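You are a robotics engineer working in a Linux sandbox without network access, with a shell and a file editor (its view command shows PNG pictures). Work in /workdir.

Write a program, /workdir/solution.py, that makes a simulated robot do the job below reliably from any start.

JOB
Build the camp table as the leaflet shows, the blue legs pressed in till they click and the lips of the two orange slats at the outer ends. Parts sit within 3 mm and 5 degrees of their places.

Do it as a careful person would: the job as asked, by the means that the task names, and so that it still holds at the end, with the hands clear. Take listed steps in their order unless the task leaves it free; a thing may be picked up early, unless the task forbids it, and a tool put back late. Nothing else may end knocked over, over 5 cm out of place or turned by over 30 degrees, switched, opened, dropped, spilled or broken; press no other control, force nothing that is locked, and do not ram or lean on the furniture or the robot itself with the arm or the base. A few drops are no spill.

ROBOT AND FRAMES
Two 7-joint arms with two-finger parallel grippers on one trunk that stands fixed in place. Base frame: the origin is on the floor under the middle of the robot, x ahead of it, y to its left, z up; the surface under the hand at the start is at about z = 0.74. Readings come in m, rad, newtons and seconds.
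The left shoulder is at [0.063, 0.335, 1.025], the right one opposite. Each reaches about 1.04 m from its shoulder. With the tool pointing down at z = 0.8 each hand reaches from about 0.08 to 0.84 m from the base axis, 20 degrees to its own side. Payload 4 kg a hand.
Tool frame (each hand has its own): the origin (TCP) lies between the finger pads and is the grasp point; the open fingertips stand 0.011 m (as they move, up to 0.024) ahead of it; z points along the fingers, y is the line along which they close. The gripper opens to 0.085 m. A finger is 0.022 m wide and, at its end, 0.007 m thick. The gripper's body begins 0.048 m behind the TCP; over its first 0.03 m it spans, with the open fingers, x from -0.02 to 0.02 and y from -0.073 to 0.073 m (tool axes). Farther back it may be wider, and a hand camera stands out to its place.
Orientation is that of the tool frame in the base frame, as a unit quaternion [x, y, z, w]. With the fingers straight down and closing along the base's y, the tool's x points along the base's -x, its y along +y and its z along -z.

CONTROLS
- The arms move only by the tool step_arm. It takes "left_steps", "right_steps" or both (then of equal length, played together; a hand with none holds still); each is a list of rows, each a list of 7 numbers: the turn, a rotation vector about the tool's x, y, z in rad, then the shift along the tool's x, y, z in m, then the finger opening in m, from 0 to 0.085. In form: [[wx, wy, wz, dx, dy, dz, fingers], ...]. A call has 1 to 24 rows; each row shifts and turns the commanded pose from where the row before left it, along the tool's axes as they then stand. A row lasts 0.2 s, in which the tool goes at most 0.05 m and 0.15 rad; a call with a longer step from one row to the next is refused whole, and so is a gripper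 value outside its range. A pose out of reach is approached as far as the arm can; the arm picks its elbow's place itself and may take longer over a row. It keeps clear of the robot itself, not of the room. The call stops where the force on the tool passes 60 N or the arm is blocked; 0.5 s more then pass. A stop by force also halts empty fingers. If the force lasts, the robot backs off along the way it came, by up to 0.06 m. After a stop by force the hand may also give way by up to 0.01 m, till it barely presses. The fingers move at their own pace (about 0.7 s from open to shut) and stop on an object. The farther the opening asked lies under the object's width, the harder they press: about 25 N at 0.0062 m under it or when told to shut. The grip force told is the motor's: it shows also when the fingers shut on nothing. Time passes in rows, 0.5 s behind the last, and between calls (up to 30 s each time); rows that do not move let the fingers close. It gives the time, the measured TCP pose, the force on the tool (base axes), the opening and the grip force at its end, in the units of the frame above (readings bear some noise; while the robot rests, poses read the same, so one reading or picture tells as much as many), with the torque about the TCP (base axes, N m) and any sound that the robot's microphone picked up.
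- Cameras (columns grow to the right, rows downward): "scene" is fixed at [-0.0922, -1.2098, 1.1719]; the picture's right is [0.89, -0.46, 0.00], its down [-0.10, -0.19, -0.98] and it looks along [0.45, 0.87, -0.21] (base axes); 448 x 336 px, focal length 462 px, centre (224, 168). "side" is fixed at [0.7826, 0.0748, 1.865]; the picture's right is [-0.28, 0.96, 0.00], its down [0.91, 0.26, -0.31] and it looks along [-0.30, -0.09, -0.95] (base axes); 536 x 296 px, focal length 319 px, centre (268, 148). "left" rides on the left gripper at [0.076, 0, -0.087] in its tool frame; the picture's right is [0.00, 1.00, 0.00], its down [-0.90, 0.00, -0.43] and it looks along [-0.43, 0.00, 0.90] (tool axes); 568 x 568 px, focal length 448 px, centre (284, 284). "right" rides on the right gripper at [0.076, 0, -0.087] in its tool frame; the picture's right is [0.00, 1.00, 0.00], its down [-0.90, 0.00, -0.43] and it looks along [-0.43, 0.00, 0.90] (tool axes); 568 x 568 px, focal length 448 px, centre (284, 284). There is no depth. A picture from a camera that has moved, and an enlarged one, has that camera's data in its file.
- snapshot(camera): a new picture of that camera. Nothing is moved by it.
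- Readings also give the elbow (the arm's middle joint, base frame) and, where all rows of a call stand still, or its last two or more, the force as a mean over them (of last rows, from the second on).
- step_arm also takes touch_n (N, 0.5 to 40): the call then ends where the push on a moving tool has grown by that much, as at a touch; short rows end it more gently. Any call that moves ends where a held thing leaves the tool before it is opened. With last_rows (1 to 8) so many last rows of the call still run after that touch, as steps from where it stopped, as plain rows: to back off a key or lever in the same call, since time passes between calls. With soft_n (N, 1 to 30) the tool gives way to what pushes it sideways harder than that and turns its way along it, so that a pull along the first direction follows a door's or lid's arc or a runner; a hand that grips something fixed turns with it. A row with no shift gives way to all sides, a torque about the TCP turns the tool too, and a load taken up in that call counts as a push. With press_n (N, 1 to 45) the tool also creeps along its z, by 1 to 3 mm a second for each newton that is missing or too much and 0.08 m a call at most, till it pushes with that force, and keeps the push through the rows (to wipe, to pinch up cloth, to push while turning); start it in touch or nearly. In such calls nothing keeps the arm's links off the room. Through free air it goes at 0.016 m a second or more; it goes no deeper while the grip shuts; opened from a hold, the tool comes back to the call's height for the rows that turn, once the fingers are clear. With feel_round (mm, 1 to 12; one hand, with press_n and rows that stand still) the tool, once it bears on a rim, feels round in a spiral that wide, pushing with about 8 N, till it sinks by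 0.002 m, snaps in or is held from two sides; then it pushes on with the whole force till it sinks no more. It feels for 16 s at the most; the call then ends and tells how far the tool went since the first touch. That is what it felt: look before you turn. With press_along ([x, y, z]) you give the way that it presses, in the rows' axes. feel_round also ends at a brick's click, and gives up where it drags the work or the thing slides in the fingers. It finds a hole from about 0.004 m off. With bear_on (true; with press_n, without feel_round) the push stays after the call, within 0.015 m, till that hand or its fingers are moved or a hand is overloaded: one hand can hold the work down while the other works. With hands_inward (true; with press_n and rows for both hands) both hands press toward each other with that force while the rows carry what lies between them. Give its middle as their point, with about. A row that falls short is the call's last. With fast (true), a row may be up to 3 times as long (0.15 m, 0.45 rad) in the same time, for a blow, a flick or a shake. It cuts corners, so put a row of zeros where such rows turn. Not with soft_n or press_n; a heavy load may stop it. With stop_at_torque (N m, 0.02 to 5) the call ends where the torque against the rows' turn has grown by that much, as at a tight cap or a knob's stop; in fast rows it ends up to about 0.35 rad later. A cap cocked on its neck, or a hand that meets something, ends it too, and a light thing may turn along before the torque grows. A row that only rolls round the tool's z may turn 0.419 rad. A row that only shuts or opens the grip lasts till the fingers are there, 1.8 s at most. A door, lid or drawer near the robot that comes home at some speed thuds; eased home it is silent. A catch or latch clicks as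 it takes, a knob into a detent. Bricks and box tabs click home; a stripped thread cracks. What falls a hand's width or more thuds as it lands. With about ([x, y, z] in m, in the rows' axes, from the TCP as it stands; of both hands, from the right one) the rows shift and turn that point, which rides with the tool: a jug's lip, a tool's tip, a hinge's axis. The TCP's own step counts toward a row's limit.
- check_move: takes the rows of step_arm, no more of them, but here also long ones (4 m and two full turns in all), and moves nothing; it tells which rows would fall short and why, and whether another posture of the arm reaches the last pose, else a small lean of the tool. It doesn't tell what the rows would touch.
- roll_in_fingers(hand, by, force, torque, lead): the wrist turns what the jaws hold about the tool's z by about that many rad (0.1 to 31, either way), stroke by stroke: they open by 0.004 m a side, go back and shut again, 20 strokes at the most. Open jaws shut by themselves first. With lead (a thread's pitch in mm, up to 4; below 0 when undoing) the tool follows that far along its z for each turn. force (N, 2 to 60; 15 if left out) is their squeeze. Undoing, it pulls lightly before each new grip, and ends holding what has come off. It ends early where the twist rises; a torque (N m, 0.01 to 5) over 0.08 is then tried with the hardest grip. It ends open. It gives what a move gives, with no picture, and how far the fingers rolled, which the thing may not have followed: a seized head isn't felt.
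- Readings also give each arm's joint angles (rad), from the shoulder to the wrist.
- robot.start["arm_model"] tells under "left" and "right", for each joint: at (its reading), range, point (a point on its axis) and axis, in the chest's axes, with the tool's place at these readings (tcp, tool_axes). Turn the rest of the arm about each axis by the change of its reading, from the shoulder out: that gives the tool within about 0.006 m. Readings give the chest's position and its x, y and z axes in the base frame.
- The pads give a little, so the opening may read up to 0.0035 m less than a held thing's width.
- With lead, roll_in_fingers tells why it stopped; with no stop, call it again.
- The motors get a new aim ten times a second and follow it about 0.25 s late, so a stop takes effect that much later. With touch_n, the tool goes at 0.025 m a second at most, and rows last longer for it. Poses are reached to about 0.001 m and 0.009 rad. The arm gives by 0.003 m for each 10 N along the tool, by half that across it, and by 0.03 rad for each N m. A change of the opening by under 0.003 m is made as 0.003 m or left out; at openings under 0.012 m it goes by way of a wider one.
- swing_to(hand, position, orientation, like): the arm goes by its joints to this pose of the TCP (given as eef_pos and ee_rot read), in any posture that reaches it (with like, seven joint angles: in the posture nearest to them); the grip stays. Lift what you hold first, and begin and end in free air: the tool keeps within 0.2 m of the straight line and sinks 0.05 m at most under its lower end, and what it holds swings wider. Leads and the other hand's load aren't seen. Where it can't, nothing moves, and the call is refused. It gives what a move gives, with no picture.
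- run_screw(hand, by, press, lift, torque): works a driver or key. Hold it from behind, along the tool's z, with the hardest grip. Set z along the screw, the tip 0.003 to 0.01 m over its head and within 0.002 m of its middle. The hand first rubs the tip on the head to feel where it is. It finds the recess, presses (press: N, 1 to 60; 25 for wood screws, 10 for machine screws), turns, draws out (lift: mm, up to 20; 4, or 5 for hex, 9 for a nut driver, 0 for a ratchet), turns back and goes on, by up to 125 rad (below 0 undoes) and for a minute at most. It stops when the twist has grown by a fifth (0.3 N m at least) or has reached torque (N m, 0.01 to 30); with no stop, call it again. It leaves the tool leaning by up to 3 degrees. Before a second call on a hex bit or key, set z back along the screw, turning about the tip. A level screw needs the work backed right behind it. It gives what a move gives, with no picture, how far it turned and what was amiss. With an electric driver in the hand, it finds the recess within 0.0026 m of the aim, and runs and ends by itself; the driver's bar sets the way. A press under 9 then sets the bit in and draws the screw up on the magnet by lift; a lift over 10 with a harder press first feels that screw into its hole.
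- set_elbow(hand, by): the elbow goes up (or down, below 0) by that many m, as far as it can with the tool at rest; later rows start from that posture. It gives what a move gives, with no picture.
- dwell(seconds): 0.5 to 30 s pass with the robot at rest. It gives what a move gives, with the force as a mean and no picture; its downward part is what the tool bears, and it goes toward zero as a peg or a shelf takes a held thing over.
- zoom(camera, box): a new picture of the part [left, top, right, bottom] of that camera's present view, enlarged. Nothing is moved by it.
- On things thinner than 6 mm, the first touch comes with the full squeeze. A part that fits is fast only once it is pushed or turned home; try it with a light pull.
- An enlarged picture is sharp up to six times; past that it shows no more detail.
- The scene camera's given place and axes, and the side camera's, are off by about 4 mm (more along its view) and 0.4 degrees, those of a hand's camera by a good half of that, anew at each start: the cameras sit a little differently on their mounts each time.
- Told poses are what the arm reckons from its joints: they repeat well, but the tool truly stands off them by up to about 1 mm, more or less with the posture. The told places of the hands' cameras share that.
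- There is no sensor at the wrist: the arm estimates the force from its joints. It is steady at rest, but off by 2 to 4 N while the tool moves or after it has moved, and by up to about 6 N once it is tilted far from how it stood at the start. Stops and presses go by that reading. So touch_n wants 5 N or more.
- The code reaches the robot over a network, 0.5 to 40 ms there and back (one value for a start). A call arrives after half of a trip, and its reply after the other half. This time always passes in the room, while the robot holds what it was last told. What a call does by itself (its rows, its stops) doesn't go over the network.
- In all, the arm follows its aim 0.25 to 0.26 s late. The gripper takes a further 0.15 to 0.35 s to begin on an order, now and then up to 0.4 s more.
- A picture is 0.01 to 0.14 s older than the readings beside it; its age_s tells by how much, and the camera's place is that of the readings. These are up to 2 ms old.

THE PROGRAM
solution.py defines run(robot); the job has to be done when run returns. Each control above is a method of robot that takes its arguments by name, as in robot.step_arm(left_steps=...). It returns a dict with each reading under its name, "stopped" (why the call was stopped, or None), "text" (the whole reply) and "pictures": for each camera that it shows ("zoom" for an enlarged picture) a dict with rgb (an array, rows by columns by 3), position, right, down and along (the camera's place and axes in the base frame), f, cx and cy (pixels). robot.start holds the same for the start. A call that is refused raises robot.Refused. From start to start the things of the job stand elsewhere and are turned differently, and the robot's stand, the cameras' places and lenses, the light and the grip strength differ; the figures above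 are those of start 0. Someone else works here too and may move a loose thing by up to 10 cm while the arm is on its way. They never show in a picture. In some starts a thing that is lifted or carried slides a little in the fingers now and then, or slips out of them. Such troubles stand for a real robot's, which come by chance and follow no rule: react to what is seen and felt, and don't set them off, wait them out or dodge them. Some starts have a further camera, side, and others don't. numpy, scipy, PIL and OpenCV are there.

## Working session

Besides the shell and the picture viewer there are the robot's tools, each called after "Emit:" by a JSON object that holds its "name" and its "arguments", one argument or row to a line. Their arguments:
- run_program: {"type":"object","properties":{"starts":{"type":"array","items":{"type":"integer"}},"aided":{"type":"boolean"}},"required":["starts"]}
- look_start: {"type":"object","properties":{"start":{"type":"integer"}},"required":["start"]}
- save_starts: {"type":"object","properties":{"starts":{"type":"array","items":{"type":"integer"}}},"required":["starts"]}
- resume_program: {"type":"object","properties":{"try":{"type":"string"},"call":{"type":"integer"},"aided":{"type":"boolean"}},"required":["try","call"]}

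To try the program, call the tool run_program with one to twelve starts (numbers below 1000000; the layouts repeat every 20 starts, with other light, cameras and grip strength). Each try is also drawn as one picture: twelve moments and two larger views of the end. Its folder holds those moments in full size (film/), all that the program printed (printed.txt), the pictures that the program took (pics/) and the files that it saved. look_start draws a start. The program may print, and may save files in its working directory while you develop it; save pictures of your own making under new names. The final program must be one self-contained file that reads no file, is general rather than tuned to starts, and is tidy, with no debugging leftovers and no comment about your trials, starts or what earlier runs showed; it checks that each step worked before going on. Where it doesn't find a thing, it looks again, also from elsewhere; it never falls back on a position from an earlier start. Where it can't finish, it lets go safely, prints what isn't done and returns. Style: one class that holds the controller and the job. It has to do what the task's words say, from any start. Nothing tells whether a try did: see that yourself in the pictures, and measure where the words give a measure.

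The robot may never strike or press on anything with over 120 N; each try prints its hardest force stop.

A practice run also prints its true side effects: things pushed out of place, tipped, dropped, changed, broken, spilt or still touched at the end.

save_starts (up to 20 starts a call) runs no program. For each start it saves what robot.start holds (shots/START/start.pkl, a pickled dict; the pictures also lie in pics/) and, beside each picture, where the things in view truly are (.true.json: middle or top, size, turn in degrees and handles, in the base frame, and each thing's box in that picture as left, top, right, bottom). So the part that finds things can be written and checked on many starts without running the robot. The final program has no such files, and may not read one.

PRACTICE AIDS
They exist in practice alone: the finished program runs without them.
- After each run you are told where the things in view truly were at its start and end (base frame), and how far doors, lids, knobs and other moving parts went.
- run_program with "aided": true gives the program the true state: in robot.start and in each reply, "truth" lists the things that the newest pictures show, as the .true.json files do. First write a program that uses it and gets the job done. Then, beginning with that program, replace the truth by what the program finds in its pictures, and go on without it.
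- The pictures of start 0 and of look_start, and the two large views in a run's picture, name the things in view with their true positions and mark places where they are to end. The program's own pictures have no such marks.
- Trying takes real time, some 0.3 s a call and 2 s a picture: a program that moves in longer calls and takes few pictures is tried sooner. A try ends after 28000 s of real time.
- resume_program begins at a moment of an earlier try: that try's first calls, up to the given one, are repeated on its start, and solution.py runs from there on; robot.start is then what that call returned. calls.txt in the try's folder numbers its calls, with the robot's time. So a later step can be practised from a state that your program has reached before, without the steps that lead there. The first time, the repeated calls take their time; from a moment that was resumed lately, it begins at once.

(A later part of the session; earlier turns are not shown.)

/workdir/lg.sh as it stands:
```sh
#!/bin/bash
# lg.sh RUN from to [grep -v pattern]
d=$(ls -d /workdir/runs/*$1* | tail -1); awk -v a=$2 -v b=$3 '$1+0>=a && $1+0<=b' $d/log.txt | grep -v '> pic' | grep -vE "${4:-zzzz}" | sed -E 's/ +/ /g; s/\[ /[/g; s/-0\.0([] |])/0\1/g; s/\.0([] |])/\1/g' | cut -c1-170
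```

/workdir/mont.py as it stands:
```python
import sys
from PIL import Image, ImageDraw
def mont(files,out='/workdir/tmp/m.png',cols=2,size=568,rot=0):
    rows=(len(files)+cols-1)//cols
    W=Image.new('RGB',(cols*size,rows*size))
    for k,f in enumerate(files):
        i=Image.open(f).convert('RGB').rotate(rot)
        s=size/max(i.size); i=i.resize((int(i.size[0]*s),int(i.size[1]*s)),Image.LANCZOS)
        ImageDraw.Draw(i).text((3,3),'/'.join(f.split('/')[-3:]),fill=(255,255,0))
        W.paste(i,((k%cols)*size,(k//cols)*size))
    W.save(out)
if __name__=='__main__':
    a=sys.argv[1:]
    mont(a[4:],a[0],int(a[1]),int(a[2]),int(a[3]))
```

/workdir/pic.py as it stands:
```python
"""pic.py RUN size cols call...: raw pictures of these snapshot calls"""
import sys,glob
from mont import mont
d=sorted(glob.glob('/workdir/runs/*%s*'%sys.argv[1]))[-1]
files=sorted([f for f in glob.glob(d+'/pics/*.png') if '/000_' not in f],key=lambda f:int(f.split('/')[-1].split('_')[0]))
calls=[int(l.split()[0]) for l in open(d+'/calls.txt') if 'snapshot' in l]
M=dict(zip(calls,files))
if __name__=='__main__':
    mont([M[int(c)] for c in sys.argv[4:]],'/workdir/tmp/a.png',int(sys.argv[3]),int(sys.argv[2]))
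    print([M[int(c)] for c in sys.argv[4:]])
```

```bash
cd /workdir && Q='sfit|weight| > . [0-9]+ .*F \[ ?-?[0-4]\.[0-9]? +-?[0-4]\.[0-9]? +-?[0-4]\.[0-9]? ?\]|check_|find_parts'; cat > q.sh <<E
#!/bin/bash
# q.sh RUN from to [more to drop]: log without quiet moves
/workdir/lg.sh \$1 \$2 \$3 '$Q'"\${4:+|\$4}" | cut -c1-130
E
chmod +x q.sh; ./q.sh 019_start87 183 197; echo; ./q.sh 019_start87 376 384; echo;  ./q.sh 019_start84 448 480; echo;  ./q.sh 019_start86 575 603
```

```text
 184 feed = True
 184 bear_down right 30 
 185 > r 1 [340.2 137.5 819.7|-180 0.3 58.4] F [-2. -2.1 9.9] w 13.9 q7 -0.18 
 186 > r 1 [340.1 137.7 819.5|179.9 0.1 58.4] F [-2.1 -3.2 16.1] w 13.9 q7 -0.19 
 187 > r 1 [339.8 137.8 818.4|179.9 0.1 58.4] F [-3.5 -3.9 20.5] w 13.9 q7 -0.19 snap
 187 bear_down = True
 188 let_go right 
 190 confirm right leg[340 137.2 759.5|0 0 58.5] (leg,(1,-1)) 
 196 fit spine+3 v2 [407.2 27.6 763.4|0 0 88.2] d [0.1 -1.2 -3.5] 0.2 n2452 s0.56 
 196 fit skid+1 v2 [410 134.1 763.4|0 0 -2.2] d [-0.6 -0. 0. ] 0.4 n1199 s0.63 
 196 fit leg v2 [339.8 137.5 760.1|0 0 58.5] d [-0.2 0.3 0.6] 0 n354 s0.67 
 196 SETBACK the leg does not sit in its place
 196 withdraw 
 196 review 

 377 fit spine+7 v4 [406.1 29.2 767.3|0 0 88.1] d [-0.3 -1. 0.4] 0 n7777 s0.61 
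 377 fit spine v4 [406.4 29.1 767.3|0 0 88.1] d [0.2 -0. -0. ] 0 n1804 s0.70 
 377 fit skid+2 v4 [408.8 134.6 767.3|0 0 -2.1] d [-0.5 -0.2 -0. ] 0.2 n2251 s0.54 
 377 fit skid+2 v4 [401.8 -76 767.3|0 0 -2.1] d [0.1 0.1 -0. ] 0.2 n2195 s0.56 
 377 take right rail[592.8 17.5 763.9|-0.8 0.2 88.3] way[0 0 17.6|180 0 0]38 
 380 fit rail v1 [592.8 18.9 763.5|-0.7 0.2 88.3] d [0. 1.4 -0.4] 0.1 n465 s0.72 
 383 fit rail v1 [592.5 19.6 763.4|-0.7 0.2 88.2] d [-0.3 0.7 -0.1] 0.1 n433 s0.02 BAD
 383 SETBACK the rail is no longer where it was
 383 withdraw 

 449 take = True
 450 insert right (bamboo,0) [0 0 0|0 0 0] 
 450 line_up right (bamboo,0) [0 0 0|0 0 0] [0. 0. 18.] 
 453 fit bamboo v1 [501.3 -60.3 905.7|-0.2 0.4 -0.3] d [0.6 0.1 0.7] 0.2 n110 s0.77 
 453 fit spine+8 v1 [500.7 -61.3 768.1|0 0 90.1] d [-0. 0.3 1. ] 0.1 n1462 s0.54 
 453 fit rail v1 [430.4 -60.6 849.1|0 0 89.5] d [-0.5 -0. 0. ] 0 n18 s0.80 BAD
 453 fit rail v1 [570.5 -61.5 849.1|0 0 89.7] d [0. 0.1 0. ] 0 n238 s0.59 
 457 fit bamboo v1 [500.8 -60.5 879.8|-0.1 -0.1 -0.8] d [0. 0. 0.1] 0.1 n110 s0.75 
 457 fit spine+8 v2 [500.6 -61.3 768.1|0 0 90.1] d [-0.1 -0.1 1. ] 0 n2714 s0.51 
 457 fit rail v2 [430.4 -60.7 849.1|0 0 89.6] d [-0.4 -0. 0. ] 0 n18 s0.81 BAD
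 457 fit rail v2 [570.5 -61.5 849.1|0 0 89.7] d [0. 0.1 0. ] 0 n391 s0.57 
 460 fit bamboo v1 [500.9 -60.5 880.9|-0.2 -0.1 -0.8] d [0. 0. -0.] 0 n110 s0.74 
 460 fit spine+8 v2 [500.7 -61.3 768.1|0 0 90.1] d [0.1 0. 1. ] 0 n2716 s0.51 
 460 fit rail v2 [430.4 -60.7 849.1|0 0 89.6] d [-0.5 -0. 0. ] 0 n18 s0.81 BAD
 460 fit rail v2 [570.6 -61.5 849.1|0 0 89.7] d [-0. -0. 0.] 0 n392 s0.60 
 460 feed right [-0. -0. -1000.] 0.0102 0 
 462 feed = True
 464 fit bamboo v1 [500.4 -60.7 870.8|-0.1 -0.1 -0.8] d [0. -0. -0.] 0 n110 s0.74 
 464 let_go right 
 466 press_home right bamboo[500.7 -61.1 864.1|0 0 -0.3] 
 469 bear_down right 10 
 470 > r 1 [500.7 -59.9 892.7|179.8 0 -0.3] F [-1.2 -0.5 7.1] w 0 q7 -0.68 
 471 > r 1 [500.8 -59.8 892.7|179.8 0 -0.3] F [-2. -1.1 10.7] w 0 q7 -0.68 
 471 bear_down = False
 473 confirm right bamboo[500.7 -61.1 864.1|0 0 -0.3] (bamboo,0) 
 479 fit spine+8 v2 [500.7 -61.2 768.1|0 0 90.1] d [-0.1 0.1 1. ] 0 n4248 s0.60 
 479 fit rail v2 [430.7 -60.6 849.1|0 0 89.6] d [-0.2 -0. -0. ] 0 n874 s0.72 
 479 fit rail v2 [570.6 -61.3 849.1|0 0 89.8] d [0.1 0.1 -0. ] 0 n842 s0.63 
 479 fit bamboo v2 [500.8 -61.1 863.4|-3.5 0.4 -0.7] d [0.1 0. -0.7] 3.6 n360 s0.84 
 479 SETBACK the bamboo does not sit in its place
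 479 withdraw 
 479 review 

 576 fit bamboo v1 [534.5 150.8 905.4|-0.1 0.1 0.4] d [-2.2 0.1 -0.9] 0.4 n110 s0.79 
 576 fit spine+9 v1 [535.7 107.5 767.9|0 0 90.2] d [0.1 -0.1 0.1] 0 n1195 s0.55 
 576 fit rail v1 [465.9 107.7 848.9|0 0 90] d [-0.2 -0.1 -0. ] 0 n36 s0.80 
 576 fit rail v1 [605.8 108.4 848.9|0 0 90.1] d [0.1 0.1 0. ] 0 n211 s0.56 
 580 fit bamboo v1 [536.9 150.7 881.5|0 -0.4 0.4] d [0. 0. 0.] 0 n110 s0.77 
 580 fit spine+9 v2 [535.6 107.6 768.1|0 0 90.2] d [-0.1 0.1 0.3] 0 n2192 s0.54 
 580 fit rail v2 [466 107.8 849.1|0 0 90.1] d [0.1 -0. -0. ] 0 n36 s0.79 
 580 fit rail v2 [605.7 108.6 849.1|0 0 90.2] d [0. -0. 0.] 0 n328 s0.54 
 583 fit bamboo v1 [536.1 150.4 881.1|0 -0.4 0.4] d [0.1 0. 0. ] 0 n110 s0.75 
 583 fit spine+9 v2 [535.6 107.6 768|0 0 90.3] d [-0. -0. 0.2] 0 n2188 s0.55 
 583 fit rail v2 [466 107.7 849|0 0 90.1] d [-0. 0. -0.] 0 n36 s0.79 
 583 fit rail v2 [605.7 108.5 849|0 0 90.2] d [0. -0.1 0. ] 0 n325 s0.55 
 583 feed left [-0. -0. -1000.] 0.0102 0 
 585 feed = True
 587 fit bamboo v1 [535.9 150.6 871.8|0 -0.4 0.4] d [-0. -0. -0.] 0 n110 s0.75 
 587 let_go left 
 589 press_home left bamboo[535.8 150.1 864|0 0 0.3] 
 592 bear_down left 10 
 593 > l 1 [537.6 149.8 892.7|179.9 -0.2 -0.2] F [-0.6 1.5 6.7] w 0 q7 -0.24 
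 594 > l 1 [537.7 149.9 892.7|179.8 -0.2 -0.2] F [-1.2 0.9 9.3] w 0 q7 -0.24 
 594 bear_down = False
 595 > l 1 [537.6 150.2 892.7|179.9 -0.2 -0.2] F [0. 0.2 5.1] w 0 q7 -0.24 
 596 confirm left bamboo[535.8 150.1 864|0 0 0.3] (bamboo,1) 
 602 fit spine+9 v2 [535.6 107.7 767.6|0 0 90.2] d [-0. 0.1 -0.1] 0.1 n3950 s0.60 
 602 fit rail v2 [466.1 108 848.6|0 0 90.1] d [0.1 0. -0. ] 0.1 n687 s0.67 
 602 fit rail v2 [605.7 108.5 848.6|0 0 90.1] d [-0.1 -0. -0. ] 0 n615 s0.62 
 602 fit bamboo v2 [535.6 150.7 863.3|-3.6 0 0.1] d [-0.1 0.6 -0.7] 3.6 n405 s0.85 
 602 SETBACK the bamboo does not sit in its place
 602 withdraw 
 602 review 
```

```bash
cd /workdir && ./lg.sh 019_start86 66 135 'sfit|weight| fit |check_|find_parts' | cut -c1-120 | grep -vE '^ (7[5-9]|8[0-9]|9[0-6]) ' | head -60; echo; ./lg.sh 019_start86 165 184 'sfit|weight|check_|find_parts' | cut -c1-120; python pic.py 019_start87 400 2 380 383
```

```text
 68 > l 1 [775.1 443.8 810.1|-177.2 24.6 158.4] F [1. 0. 3.1] w 38.5 q7 -2.07 
 69 > l 4 [786.8 437.3 780.5|-177.2 24.5 158.4] F [1. 1.1 1.9] w 38.5 q7 -2.08 
 70 > l 1 [786.8 437.2 780.6|-177.2 24.5 158.9] F [1.1 1.2 1.7] w 17.9 q7 -2.09 
 70 take = True
 71 > l 3 [786.1 437.7 810.8|-177.2 24.5 158.9] F [0.4 1.5 1.3] w 0 q7 -2.11 in row 3 (left hand): the held thing left t
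 72 SETBACK the skid left the left hand
 72 withdraw 
 73 > l 1 [786.1 437.6 810.7|-177.2 24.5 158.9] F [0.3 1.4 1.3] w 28.1 q7 -2.11 
 74 > l 3 [785.9 437.2 851|-177.4 24.4 158.9] F [-0.4 0.1 2.3] w 28.1 q7 -2.15 
 74 review 
 98 take_stock 8 items 
 98 orange[563.5 -217.8 770.5|0.5 -0.1 -178.7] orange[552.3 299.3 769.8|0.7 0.2 -178.8] bamboo[562.5 -150.1 769.5|-0.1 0
 98 mat [597.5 101.9 755.8|0 0 1.3] ['[822.4 130.8 740|0 0 -3.1]']
 98 finish_started 
 98 fill (skid,1) t=159 clock=162
 98 take left skid[818.1 426.1 760|-3.3 5.7 -27.8] way[-40.2 0 16.5|180 30 180]38 
 99 > l 23 [747.9 469.4 880.3|-176.3 24.4 154.3] F [0.1 -0.2 1.8] w 38 q7 -2.06 
 102 > l 2 [771.7 452.4 816.9|-177 24.4 153.5] F [1. 0.3 2.3] w 38 q7 -2.05 
 105 > l 1 [775.2 450.8 809.6|-177 24.4 153.5] F [1.1 0.3 2.1] w 38 q7 -2.05 
 106 > l 4 [785.9 443.4 780.6|-176.6 24.6 153.7] F [-0.9 0.4 3.8] w 38 q7 -2.05 
 107 > l 1 [786 443.5 780.8|-176.6 24.6 153.7] F [-0.6 0.4 3.8] w 17.9 q7 -2.05 
 107 take = True
 108 > l 3 [786.3 443 810.2|-176.6 24.6 153.8] F [1.4 1.2 0.1] w 17.9 q7 -2.08 
 108 insert left (skid,1) [0 0 0|0 0 180] 
 108 line_up left (skid,1) [0 0 0|0 0 180] [-0.7 28. -0. ] 
 109 > l 24 [626.6 292.6 889.1|-172 16 40.6] F [0.6 -1.4 0.8] w 17.9 q7 -0.76 
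 110 > l 7 [573.7 243 889.8|-179.9 30.3 1.6] F [0.2 -0.1 -1.3] w 17.9 q7 -0.25 
 111 > l 3 [574.4 242.8 809.5|180 30 1.7] F [0.1 -1.1 0.4] w 17.9 q7 -0.25 
 114 > l 1 [573.3 242.3 790.3|-179.7 30.4 1.3] F [-0.3 -0.3 0.7] w 17.9 q7 -0.25 
 115 > l 2 [573 242.4 784.4|-179.7 30.5 1.3] F [0.1 0.3 3. ] w 17.9 q7 -0.25 
 116 > l 1 [573.2 242.6 782.9|-179.7 30.5 1.3] F [-0.3 0.4 2.7] w 22.1 q7 -0.25 
 117 > l 1 [573.2 242.6 783.1|-179.7 30.5 1.3] F [-0.3 0.5 3. ] w 17.9 q7 -0.25 
 118 > l 1 [573.2 242.6 783.1|-179.7 30.5 1.3] F [-0.3 0.5 3.2] w 17.9 q7 -0.25 
 120 feed left [26.8 -999.6 0. ] 0.013 0.017 
 121 > l 5 [573 228.8 783.3|-179.7 30.5 1.3] F [0.2 -0.1 3.6] w 17.9 q7 -0.26 
 122 > l 5 [574.3 212.5 783.2|-179.7 30.5 1.3] F [-0.8 1.4 5.5] w 17.9 q7 -0.29 
 122 feed = True
 123 > l 1 [574.3 212.5 783.2|-179.7 30.5 1.3] F [-0.7 1.3 5.1] w 17.9 q7 -0.29 
 123 let_go left 
 124 > l 1 [573.4 212.3 782.6|-179.7 30.5 1.3] F [0.4 0.8 0. ] w 28.1 q7 -0.29 
 125 > l 2 [593.1 211.6 817.2|-179.7 30.4 1.3] F [0.1 -1.1 0.3] w 28.1 q7 -0.27 
 125 confirm left skid[534.8 211.7 767.9|0 -0.1 -178.6] (skid,1) 
 126 > l 1 [609.1 212.9 843|-179.7 30.4 1.3] F [-0.2 0.6 1.5] w 60.1 q7 -0.26 
 129 SHORT row 2 (row 2: joint 6 at its end (1 is at the shoulder); short by 0.012 m and 0 rad)
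 129 > l 2 [602.1 219.3 899.8|-179.8 29.9 1.2] F [-0.9 -0.6 0.6] w 60.1 q7 -0.23 
 131 SHORT row 1 (row 1: joint 6 at its end (1 is at the shoulder); short by 0.006 m and 0.017 rad)
 131 > l 1 [602.4 219.6 906.2|-179.7 29.5 1.3] F [-0.2 1.6 -0.2] w 60.1 q7 -0.23 
 133 SHORT row 1 (row 1: joint 6 at its end (1 is at the shoulder); short by 0.003 m and 0.017 rad)
 133 > l 1 [601.8 220.8 909.8|-179.7 29.7 1.3] F [0.3 0.5 -0.3] w 60.1 q7 -0.23 
 135 fill (skid,-1) t=191 clock=227

 165 fit skid v1 [536 -25.1 766.3|0.3 0.4 1.2] d [-0. 0. 0.] 0.1 n181 s0.77 
 165 fit spine+1 v2 [534.1 106.9 767.8|0 0 90.9] d [0. 0. -0.] 0 n364 s0.42 
 165 fit spine v2 [534.1 106.9 767.8|0 0 90.9] d [0. -0. -0.] 0 n365 s0.42 
 166 > r 1 [490.6 -27.9 789.4|178.4 53.7 -179.9] F [-3.6 -1.8 4.8] w 17.9 q7 2.50 
 168 fit skid v1 [536 -25.2 766.3|0.3 0.4 1.2] d [-0. 0. 0.] 0 n181 s0.78 
 168 fit spine+1 v2 [534.1 106.9 767.8|0 0 90.9] d [-0.1 0. -0. ] 0 n365 s0.42 
 168 fit spine v2 [534.1 106.9 767.8|0 0 90.9] d [0. -0. -0.] 0 n366 s0.42 
 169 > r 1 [490.6 -28 789.4|178.4 53.7 -179.9] F [-3.6 -1.8 4.7] w 17.9 q7 2.50 
 169 feed right [-35.2 999.4 -0. ] 0.013 0.017 
 170 > r 5 [490.4 -17.2 789.4|178.6 53.7 -179.9] F [-1.9 -3.8 4.8] w 17.9 q7 2.51 
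 171 > r 5 [489 0.5 789.4|178.6 53.7 -179.9] F [-3.5 -3. 5.4] w 17.9 q7 2.53 
 171 feed = True
 172 > r 1 [489 0.5 789.4|178.5 53.7 -179.8] F [-3.6 -1.9 4.6] w 17.9 q7 2.53 
 172 let_go right 
 173 > r 1 [489.4 -0.4 788.2|178.5 53.7 -179.8] F [-3.3 -2.1 1.8] w 28.1 q7 2.53 
 174 > r 2 [457 -1.5 812.1|178.5 53.7 -179.8] F [-2.6 -1.3 1.7] w 28.1 q7 2.81 
 174 confirm right skid[535.1 2 766.8|0.3 0.5 1.2] (skid,-1) 
 175 SHORT row 1 (row 1: the arm would meet the robot's body; short by 0.009 m and 0 rad)
 175 > r 1 [440 -1.9 824.8|178.5 53.7 -179.8] F [-1.9 -0.7 2.2] w 60.1 q7 2.99 
 177 SHORT row 1 (row 1: the arm would meet the robot's body; short by 0.008 m and 0 rad)
 177 > r 1 [440.1 -1.9 824.7|178.5 53.7 -179.8] F [-1.9 -0.8 2.3] w 60.1 q7 2.99 
 179 SHORT row 1 (row 1: the arm would meet the robot's body; short by 0.008 m and 0 rad)
 179 > r 1 [440.1 -1.9 824.7|178.5 53.7 -179.8] F [-2. -0.8 2.3] w 60.1 q7 2.99 
 180 SETBACK the right hand did not get through
 180 withdraw 
 181 > r 1 [440.1 -1.9 824.7|178.5 53.7 -179.8] F [-2. -0.8 2.3] w 60.1 q7 2.99 
 182 SHORT row 1 (row 1: the arm would meet the robot's body; short by 0.006 m and 0 rad)
 182 > r 3 [439.8 -1.7 832|178.5 53.7 -179.8] F [-2.6 -2.3 1.7] w 60.1 q7 3.04 
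 182 review 
 183 > r 24 [373.6 -66.7 979.7|163.6 -25.5 34.7] F [-1.7 -2. 2.2] w 85.3 q7 2.31 
 184 > r 5 [359.6 -80.3 1010.4|180 -25.1 -0.3] F [-3.4 -0.3 1.5] w 85.3 q7 1.94 
['/workdir/runs/019_start87/pics/420_right.png', '/workdir/runs/019_start87/pics/423_right.png']
```

```bash
cd /workdir && wc -l src/*.py && cat src/d6_job.py
```

```text
   331 src/a_geometry.py
   400 src/b_vision.py
   177 src/c_plan.py
   237 src/d1_moving.py
   112 src/d2_looking.py
   212 src/d3_finding.py
   209 src/d4_places.py
   165 src/d5_handling.py
   257 src/d6_job.py
  2100 total

    # ------------------------------------------------------------ the job

    def stand_on_mat(self, hand, tool):
        """Lowers the held part onto the mat and lets it settle flat between the fingers."""
        part = self.held[hand]
        self.move(hand, moved(tool, -0.5 * MM * UP), 0.005, touch_n=8)
        self.set_fingers(hand, part.width + 0.004)
        self.set_fingers(hand, 0)
        self.move(hand, moved(self.aim[hand], -0.7 * MM * UP))
        part.grip = inverse(self.tool(hand)) @ level(part.pose)

    def line_up(self, hand, key, same, offset):
        """Brings the held part to its goal plus the offset, measuring both as it goes."""
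        part, sliding = self.held[hand], key[0] == "skid"

        def wanted(lift=0.0):
            sunk = (self.site - self.slots[SPINE].pose)[2, 3]
            return moved(self.goal(key), offset + (lift + sunk) * UP) @ same

        self.travel(hand, within_reach(self.shoulder[hand], wanted(0.025) @ inverse(part.grip)))
        views = [self.look(hand)]
        self.track(views, parents(key))
        self.travel(hand, wanted(0.006) @ inverse(part.grip))
        (self.stand_on_mat if sliding else self.glide)(hand, wanted() @ inverse(part.grip))
        slack = np.array([0.4, 0.4, 1.0] if part.kind == "leg" else [0.8, 0.8, 0.8]) * MM
        for _ in range(4):
            view = self.look(hand)
            self.track(views + [view], parents(key))
            pose, goal = part.pose, wanted()
            if sliding:
                pose, goal[2, 3] = level(pose), pose[2, 3]
            error = (goal - pose)[:3, 3]
            if misfit(part.kind, pose, goal)[1] > 0.8 * DEG:
                self.move(hand, goal @ inverse(pose) @ (self.aim[hand] if sliding else view.tool), 0.005)
            elif (np.abs(error) > slack).any():
                lead = (self.aim[hand] - view.tool)[:3, 3] * (1, 1, not sliding)
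                self.move(hand, moved(self.aim[hand], error + np.clip(lead, -MM, MM) - lead), 0.005)
            else:
                break

    def feed(self, hand, direction, entry, rest):
        """Slides the lined-up part in; if it catches early on, it is wiggled."""
        def lag():
            return (self.aim[hand] - self.tool(hand))[:3, 3] @ direction

        self.move(hand, moved(self.aim[hand], entry * direction), 0.003)
        side = unit(np.cross(direction, (1, 0, 0.01)))
        for radius in (0.0012, 0.0024):
            if lag() > 0.0025:
                circle = [radius * (np.cos(a) * side + np.sin(a) * np.cross(direction, side))
                          for a in np.arange(9) * np.pi / 4]
                self.play({hand: [moved(self.aim[hand], offset) for offset in circle + [np.zeros(3)]]})
        if lag() > 0.0025:
            return False
        self.move(hand, moved(self.aim[hand], rest * direction), 0.004)
        return lag() < 0.005

    def insert(self, hand, key, same):
        """Lines the held part up and slides it in, trying anew where it catches."""
        kind, part = key[0], self.held[hand]
        way_off, entry, rest = STROKES.get(kind, STROKES["slat"])
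        for _ in range(3):
            direction = -key[1] * self.slots[SPINE].pose[:3, 0] if kind == "skid" else -UP
            self.line_up(hand, key, same, -way_off * direction)
            start, end = self.aim[hand], moved(part.pose, (entry + rest) * direction)
            if self.feed(hand, direction, entry, rest):
                if kind in ("skid", "leg"):
                    return
                self.look(hand)
                offset, angle = misfit(kind, part.pose, end)
                if angle < 1.6 * DEG and offset[2] < 0.0025 + 0.25 * rest:
                    return
            self.move(hand, start, 0.006)
        raise Setback(f"the {kind} does not go in")

    def bring(self, key):
        """Fetches a part and fits it; tells the hand, the part, and whether it needs no more pressing."""
        kind = key[0]
        hand, same = self.fetch(kind, moved(self.goal(key), 0.008 * (kind in SLATS) * UP))
        part, home = self.held[hand], kind not in SLATS
        if kind == "spine":
            self.set_down(hand, self.site @ same)
            return hand, part, home
        self.insert(hand, key, same)
        if kind == "leg":
            home = self.bear_down(hand, 30, until_click=True)
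        elif kind == "rail":
            self.bear_down(hand, 10)
        if kind not in SLATS:
            self.relax(hand, self.goal(key)[:3, 1 if kind == "skid" else 2])
        if kind != "skid":
            part.pose = self.goal(key) @ same
        self.let_go(hand)
        return hand, part, home

    def upright_at(self, hand, place):
        """The handiest tool pose at a place, as upright and as little turned as can be, and its cost."""
        return min(((strain(self.shoulder[hand], tool) + abs(more) / 90 + abs(lean) / 10, tool)
                    for more in range(-180, 180, 30) for lean in (0, -12, 12, 24)
                    for tool in [pointing_down(place, heading(self.aim[hand]) + more * DEG, lean * DEG)]),
                   key=first)

    def press_home(self, hand, part):
        """Presses on the part's middle with the shut fingertips; a leg till it clicks."""
        top = 0.006 if part.kind in SLATS else part.shape.corners[:, 2].max()
        tool = self.upright_at(hand, part.pose[:3, 3] + (top + fingertip(0)) * UP)[1]
        self.opening[hand] = 0.0
        self.travel(hand, moved(tool, 0.015 * UP))
        self.set_fingers(hand, 0.0)
        self.move(hand, tool, 0.005, touch_n=8)
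        self.bear_down(hand, 38 if part.kind == "leg" else 10, until_click=part.kind == "leg")
        self.relax(hand, UP)
        self.glide(hand, moved(self.aim[hand], 0.03 * UP))

    def confirm(self, hand, part, key):
        """Looks whether the part that was just let go sits in its place."""
        self.opening[hand] = 0.06
        views = []
        for back in (0.03, 0.08):
            self.travel(hand, within_reach(self.shoulder[hand], self.aim[hand] @ shift(z=-back)))
            views.append(self.look(hand))
        self.track(views, [SPINE, *SKIDS] if key[0] == "skid" else parents(key))
        if not (self.locate([part], views, (1.5, 1.5, 1.5, 1, 1, 1), (4, 4, 6, 3, 3, 2)) and self.sits(part, key)):
            raise Setback(f"the {part.kind} does not sit in its place")
        self.seat(part, key)

    def inspect(self):
        """Measures the frame from four sides with an empty hand."""
        views = self.look_round(self.slots[SPINE].pose)
        self.track(views, [SPINE, *SKIDS])
        return views

    def skids_out(self):
        """How far the worst socket stands off its place on the spine."""
        sockets = np.outer((-1, 1), (SOCKET_AT, 0, 0))
        return max((np.abs((apply(inverse(self.goal(key)) @ self.slots[key].pose, sockets))[:, 1]).max()
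                    for key in filter(self.slots.get, SKIDS)), default=0)

    def square_up(self):
        """Pushes the skids against the spine's shoulders, with a shut hand at each end."""
        spine = self.slots[SPINE].pose
        centred = spine @ shift((inverse(spine) @ self.site)[0, 3])
        starts = {}
        for hand, side in zip(HANDS, (1, -1)):
            skid = self.slots["skid", side]
            end = (inverse(centred) @ (skid.pose if skid else spine @ shift(side * SKID_AT)))[0, 3]
            starts[hand] = end + side * 0.032

        def behind_hub(along, lift=0.0):
            place = apply(centred, np.array([along, 0, fingertip(0) - 0.007 + lift]))
            return pointing_down(place, heading(centred) - np.pi / 2)

        for hand in sorted(HANDS, key=lambda h: h != self.busy):
            self.opening[hand] = 0.0
            self.travel(hand, behind_hub(starts[hand], 0.03))
            self.set_fingers(hand, 0.0)
            self.move(hand, behind_hub(starts[hand]), 0.01, touch_n=10)
            if distance(self.tool(hand), behind_hub(starts[hand])) > 0.004:
                raise Setback("there is no room behind a skid")
        ends = {hand: np.sign(start) * 0.1255 for hand, start in starts.items()}
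        self.play({hand: [behind_hub(x) for x in np.linspace(starts[hand], ends[hand], 12)] for hand in HANDS})
        self.play({hand: [behind_hub(ends[hand] * more) for more in (1.03, 1.06, 1.09)] for hand in HANDS})
        self.slots[SPINE].pose = centred
        for key in self.skid_with_legs(1) + self.skid_with_legs(-1):
            self.slots[key].pose = self.goal(key)
        for hand in HANDS:
            self.glide(hand, behind_hub(ends[hand] * 1.09, 0.13))
        self.inspect()

    def prepare(self, kind):
        """Clears the site, and squares the frame up as far as the next part needs it."""
        if kind == "spine":
            self.choose_site()
        for part in filter(self.in_the_way, self.loose(*self.KIT)):
            if part.kind != kind:
                self.shift_aside(part)
        if kind == "rail":
            self.inspect()
        play = {"skid": 0.010, "leg": 0.003, "rail": 0.0015}.get(kind, np.inf)
        if not any(map(self.slots.get, RAILS)) and self.skids_out() > play:
            self.square_up()

    def fill(self, key):
        """One step of the leaflet: fetches a part, fits it, and checks it."""
        if not self.loaded_hand():
            self.prepare(key[0])
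        hand, part, home = self.bring(key)
        if not home:
            self.press_home(hand, part)
        self.confirm(hand, part, key)

    def finish_started(self):
        """Presses home and checks any loose part that is already in its place."""
        for key in self.ready_slots():
            for part in self.loose(key[0]):
                firm = part.kind == "leg" and self.sits(part, key, 1.6)
                if not self.slots[key] and self.sits(part, key, 2, 0.018) and (firm or not part.pressed):
                    hand = min(HANDS, key=lambda h: self.upright_at(h, part.pose[:3, 3] + 0.05 * UP)[0])
                    part.pressed = True
                    self.make_way_for(hand)
                    self.press_home(hand, part)
                    self.confirm(hand, part, key)

    def work(self, setbacks):
        """Builds on from whatever state the scene is in, and checks the result."""
        if setbacks:
            self.withdraw()
        if self.site is None:
            self.explore()
        elif setbacks > 1 or not self.loaded_hand():
            self.empty_hands()
            self.review(thorough=setbacks > 2)
            self.finish_started()
        while self.open_slots():
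            self.fill(self.open_slots()[0])
        self.check_built(self.inspect())
        if self.open_slots():
            raise Setback("the finished table is not as it should be")

    def empty_hands(self):
        while hand := self.loaded_hand():
            self.lay_aside(hand)

    def give_up(self):
        """Leaves nothing in the hands: what has no better place is lowered till it rests."""
        self.succeeds(self.withdraw)
        self.succeeds(self.empty_hands)
        while hand := self.loaded_hand():
            below = moved(self.aim[hand], (self.table - self.aim[hand][2, 3]) * UP)
            self.succeeds(lambda: self.move(hand, below, 0.02, touch_n=8))
            if self.held[hand]:
                self.succeeds(lambda: self.let_go(hand))

    def succeeds(self, action):
        try:
            action()
            return True
        except (Setback, self.robot.Refused) as trouble:
            print("setback:", trouble)
            return False

    def build(self):
        setbacks, fewest_open = 0, len(self.slots)
        while not (done := self.succeeds(lambda: self.work(setbacks))) and setbacks < self.PATIENCE:
            setbacks = 1 if len(self.open_slots()) < fewest_open else setbacks + 1
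            fewest_open = min(fewest_open, len(self.open_slots()))
        if not done:
            self.give_up()
        for hand in HANDS:
            self.succeeds(lambda: self.park(hand))
        left = ", ".join(dict.fromkeys(kind for kind, _ in self.open_slots()))
        print("the table is built" if done else f"not done: {left or 'the last check'}")


def run(robot):
    TableBuilder(robot).build()
```

```bash
cd /workdir && cat src/d5_handling.py
```

```text
    # ------------------------------------------------------------ handling

    def loaded_hand(self):
        return next((hand for hand in HANDS if self.held[hand]), None)

    def lose(self, part, why):
        """Gives up on a part's supposed place, so that it is searched for."""
        if not among(part, self.held.values()):
            self.forget(part)
        raise Setback(why)

    def take(self, hand, part, way):
        """Looks at the part from two heights and closes the fingers on it, if the grasp still suits."""
        self.opening[hand] = way.opening
        views, planned = [], part.pose
        for back, doubts in zip((0.14, 0.075) if stands(part) else (0.11, 0.04), ((3, 9), (1.2, 4))):
            pose = within_reach(self.shoulder[hand], part.pose @ way.approach @ shift(z=-back))
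            (self.glide if views else self.travel)(hand, pose)
            views.append(self.look(hand))
            result = self.measure_loose(part, views[-1:], *doubts)
            if not result.good:
                self.decoys.append(new_part(part.kind, part.pose))
                self.lose(part, f"the {part.kind} is no longer where it was")
            part.pose = result.poses[0]
        both = self.measure_loose(part, views, 1.2)
        if both.share > 0.7 * result.share:
            part.pose = both.poses[0]
        if not self.loaded_hand():
            shifted = np.linalg.norm(skin_of(part) - apply(planned, part.shape.skin), axis=1).max() > 0.004
            if self.lies_otherwise(part, views) or (shifted and self.suits(part, way) == np.inf):
                self.back_off(hand, 0.03)
                return False
        tool = part.pose @ way.approach
        self.glide(hand, tool @ shift(z=0.008 - back), 0.02)
        self.move(hand, tool, 0.01, touch_n=10)
        if distance(self.tool(hand), tool) > 0.003:
            self.back_off(hand, 0.02, 0.01)
            raise Setback(f"the {hand} hand met something on its way to the {part.kind}")
        self.set_fingers(hand, 0)
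        if abs(self.reading[hand + "_opening"] - way.width) > 0.003:
            self.set_fingers(hand, way.opening)
            self.lose(part, f"the {hand} hand missed the {part.kind}")
        if not self.loaded_hand():
            part.origin = part.pose
        part.grip, part.width, part.pressed = inverse(way.tool), way.width, False
        self.held[hand] = part
        return True

    def lies_otherwise(self, part, views):
        """Tells if the part is turned another way than thought, and corrects its pose then."""
        pose, results = part.pose, []
        for rival in [np.eye(4), *RIVALS[part.kind]] if part.kind in RIVALS else ():
            part.pose = pose @ rival
            results.append(self.measure_loose(part, views, 3))
        better = [r for r in results if r.good and r.evidence > 1.1 * results[0].evidence]
        part.pose = max(better, key=lambda r: r.evidence).poses[0] if better else pose
        if part.kind == "skid":
            self.turn_right_side_up(part, views)
        if misfit(part.kind, part.pose, pose)[1] < 0.5:
            part.pose = pose
        return part.pose is not pose

    def pick_up(self, plan):
        self.make_way_for(plan.hand)
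        if self.take(plan.hand, plan.part, plan.way):
            self.glide(plan.hand, moved(self.aim[plan.hand], 0.03 * UP), 0.015)

    def let_go(self, hand, spare=0.010):
        """Opens the fingers a little and draws them off the part."""
        part, self.held[hand] = self.held[hand], None
        self.set_fingers(hand, max(part.width, self.reading[hand + "_opening"]) + spare)
        self.back_off(hand, 0.075 if stands(part) else 0.04, 0.025)

    def set_down(self, hand, pose):
        """Lays the held part down at that pose."""
        part = self.held[hand]
        self.travel(hand, moved(pose, 0.03 * UP) @ inverse(part.grip))
        if not self.succeeds(lambda: self.look(hand)) and not self.held[hand]:
            raise Setback(f"the {part.kind} was not laid down")
        tool = pose @ inverse(part.grip)
        self.glide(hand, moved(tool, 0.02 * UP))
        self.move(hand, tool, 0.01, touch_n=10)
        self.let_go(hand)
        if distance(part.pose, pose) > 0.005:
            raise Setback(f"the {part.kind} met something on its way down")

    def lay_aside(self, hand, then=None):
        """Lays the held part where there is room, if possible so that it can go on to a goal."""
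        part = self.held[hand]
        if stands(new_part(part.kind, part.origin)):
            return self.set_down(hand, part.origin)
        ways = ways_to_lie("leg") if part.kind == "leg" else [np.eye(4), *QUARTER_ROLLS]
        way = min(ways, key=lambda w: (w @ inverse(part.grip))[2, 2])
        handy = [pose for pose in self.spare_places(part, way) for tool in [pose @ inverse(part.grip)]
                 if self.strain_at(hand, tool) + self.crowding(part, tool, part.width + 0.01) < np.inf]
        if not handy and self.strain_at(hand, part.origin @ inverse(part.grip)) == np.inf:
            raise Setback(f"there is no room to lay the {part.kind} down")
        handy = handy or [part.origin]
        costs = []
        for part.pose in handy if then is not None else ():
            plan = self.plan(part, [then])
            costs.append(plan.cost if plan else np.inf)
        self.check_holds()
        self.set_down(hand, handy[np.argmin(costs or [0])])

    def shift_aside(self, part, then=None):
        """Moves a loose part to a spare place."""
        way = ways_to_lie("leg")[0] if part.kind == "leg" else turn("x", side_toward(part.pose[2]) * np.pi / 2)
        plan = self.plan_any([part], self.spare_places(part, way))
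        if not plan:
            raise Setback(f"the {part.kind} can't be taken where it lies")
        self.pick_up(plan)
        if self.held[plan.hand]:
            self.lay_aside(plan.hand, then)

    def hand_over(self, plan):
        giver, part = plan.giver, self.held[plan.giver]
        for move in (self.travel, self.glide):
            move(giver, plan.meeting @ inverse(part.grip))
            self.look(giver)
        self.take(plan.taker, part, plan.way)
        self.let_go(giver, 0.02)
        self.back_off(giver, 0.08)
        self.park(giver)

    def regrasp(self, hand, goal):
        """Passes on or lays down a part that is held in a way that does not get it to the goal."""
        part = self.held[hand]
        way = grasp(inverse(part.grip), part.width, 0)
        handover = wrong_side(part.kind, -way.tool[:3, 2]) and self.plan_handover(part, hand, way)
        if handover:
            self.hand_over(handover)
        else:
            self.lay_aside(hand, goal)

    def reach_for(self, kind, goal):
        """Picks up the part of that kind that is most in the way, else the handiest."""
        parts = sorted(self.loose(kind), key=lambda part: distance(part.pose, goal))
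        if not parts:
            raise Setback(f"no loose {kind} is found")
        parts = list(filter(self.in_the_way, parts)) or parts
        if kind in SLATS:
            parts = [max(parts, key=lambda slat: slat.pose[2, 3] > self.mat.pose[2, 3] + 0.019)]
        plan = self.plan_any(parts, [goal])
        if not plan and wrong_side(kind, parts[0].pose[2]):
            plan = self.plan_turning(parts[0])
        if plan:
            self.pick_up(plan)
        else:
            self.shift_aside(parts[0], goal)

    def fetch(self, kind, goal):
        """Gets a part of that kind into a hand that can bring it to the goal."""
        for _ in range(10):
            hand = self.loaded_hand()
            if not hand:
                self.reach_for(kind, goal)
            elif self.held[hand].kind != kind:
                self.lay_aside(hand)
            elif (same := self.best_turn(hand, goal)) is None:
                self.regrasp(hand, goal)
            else:
                return hand, same
        raise Setback(f"the {kind} could not be got into a hand")
```

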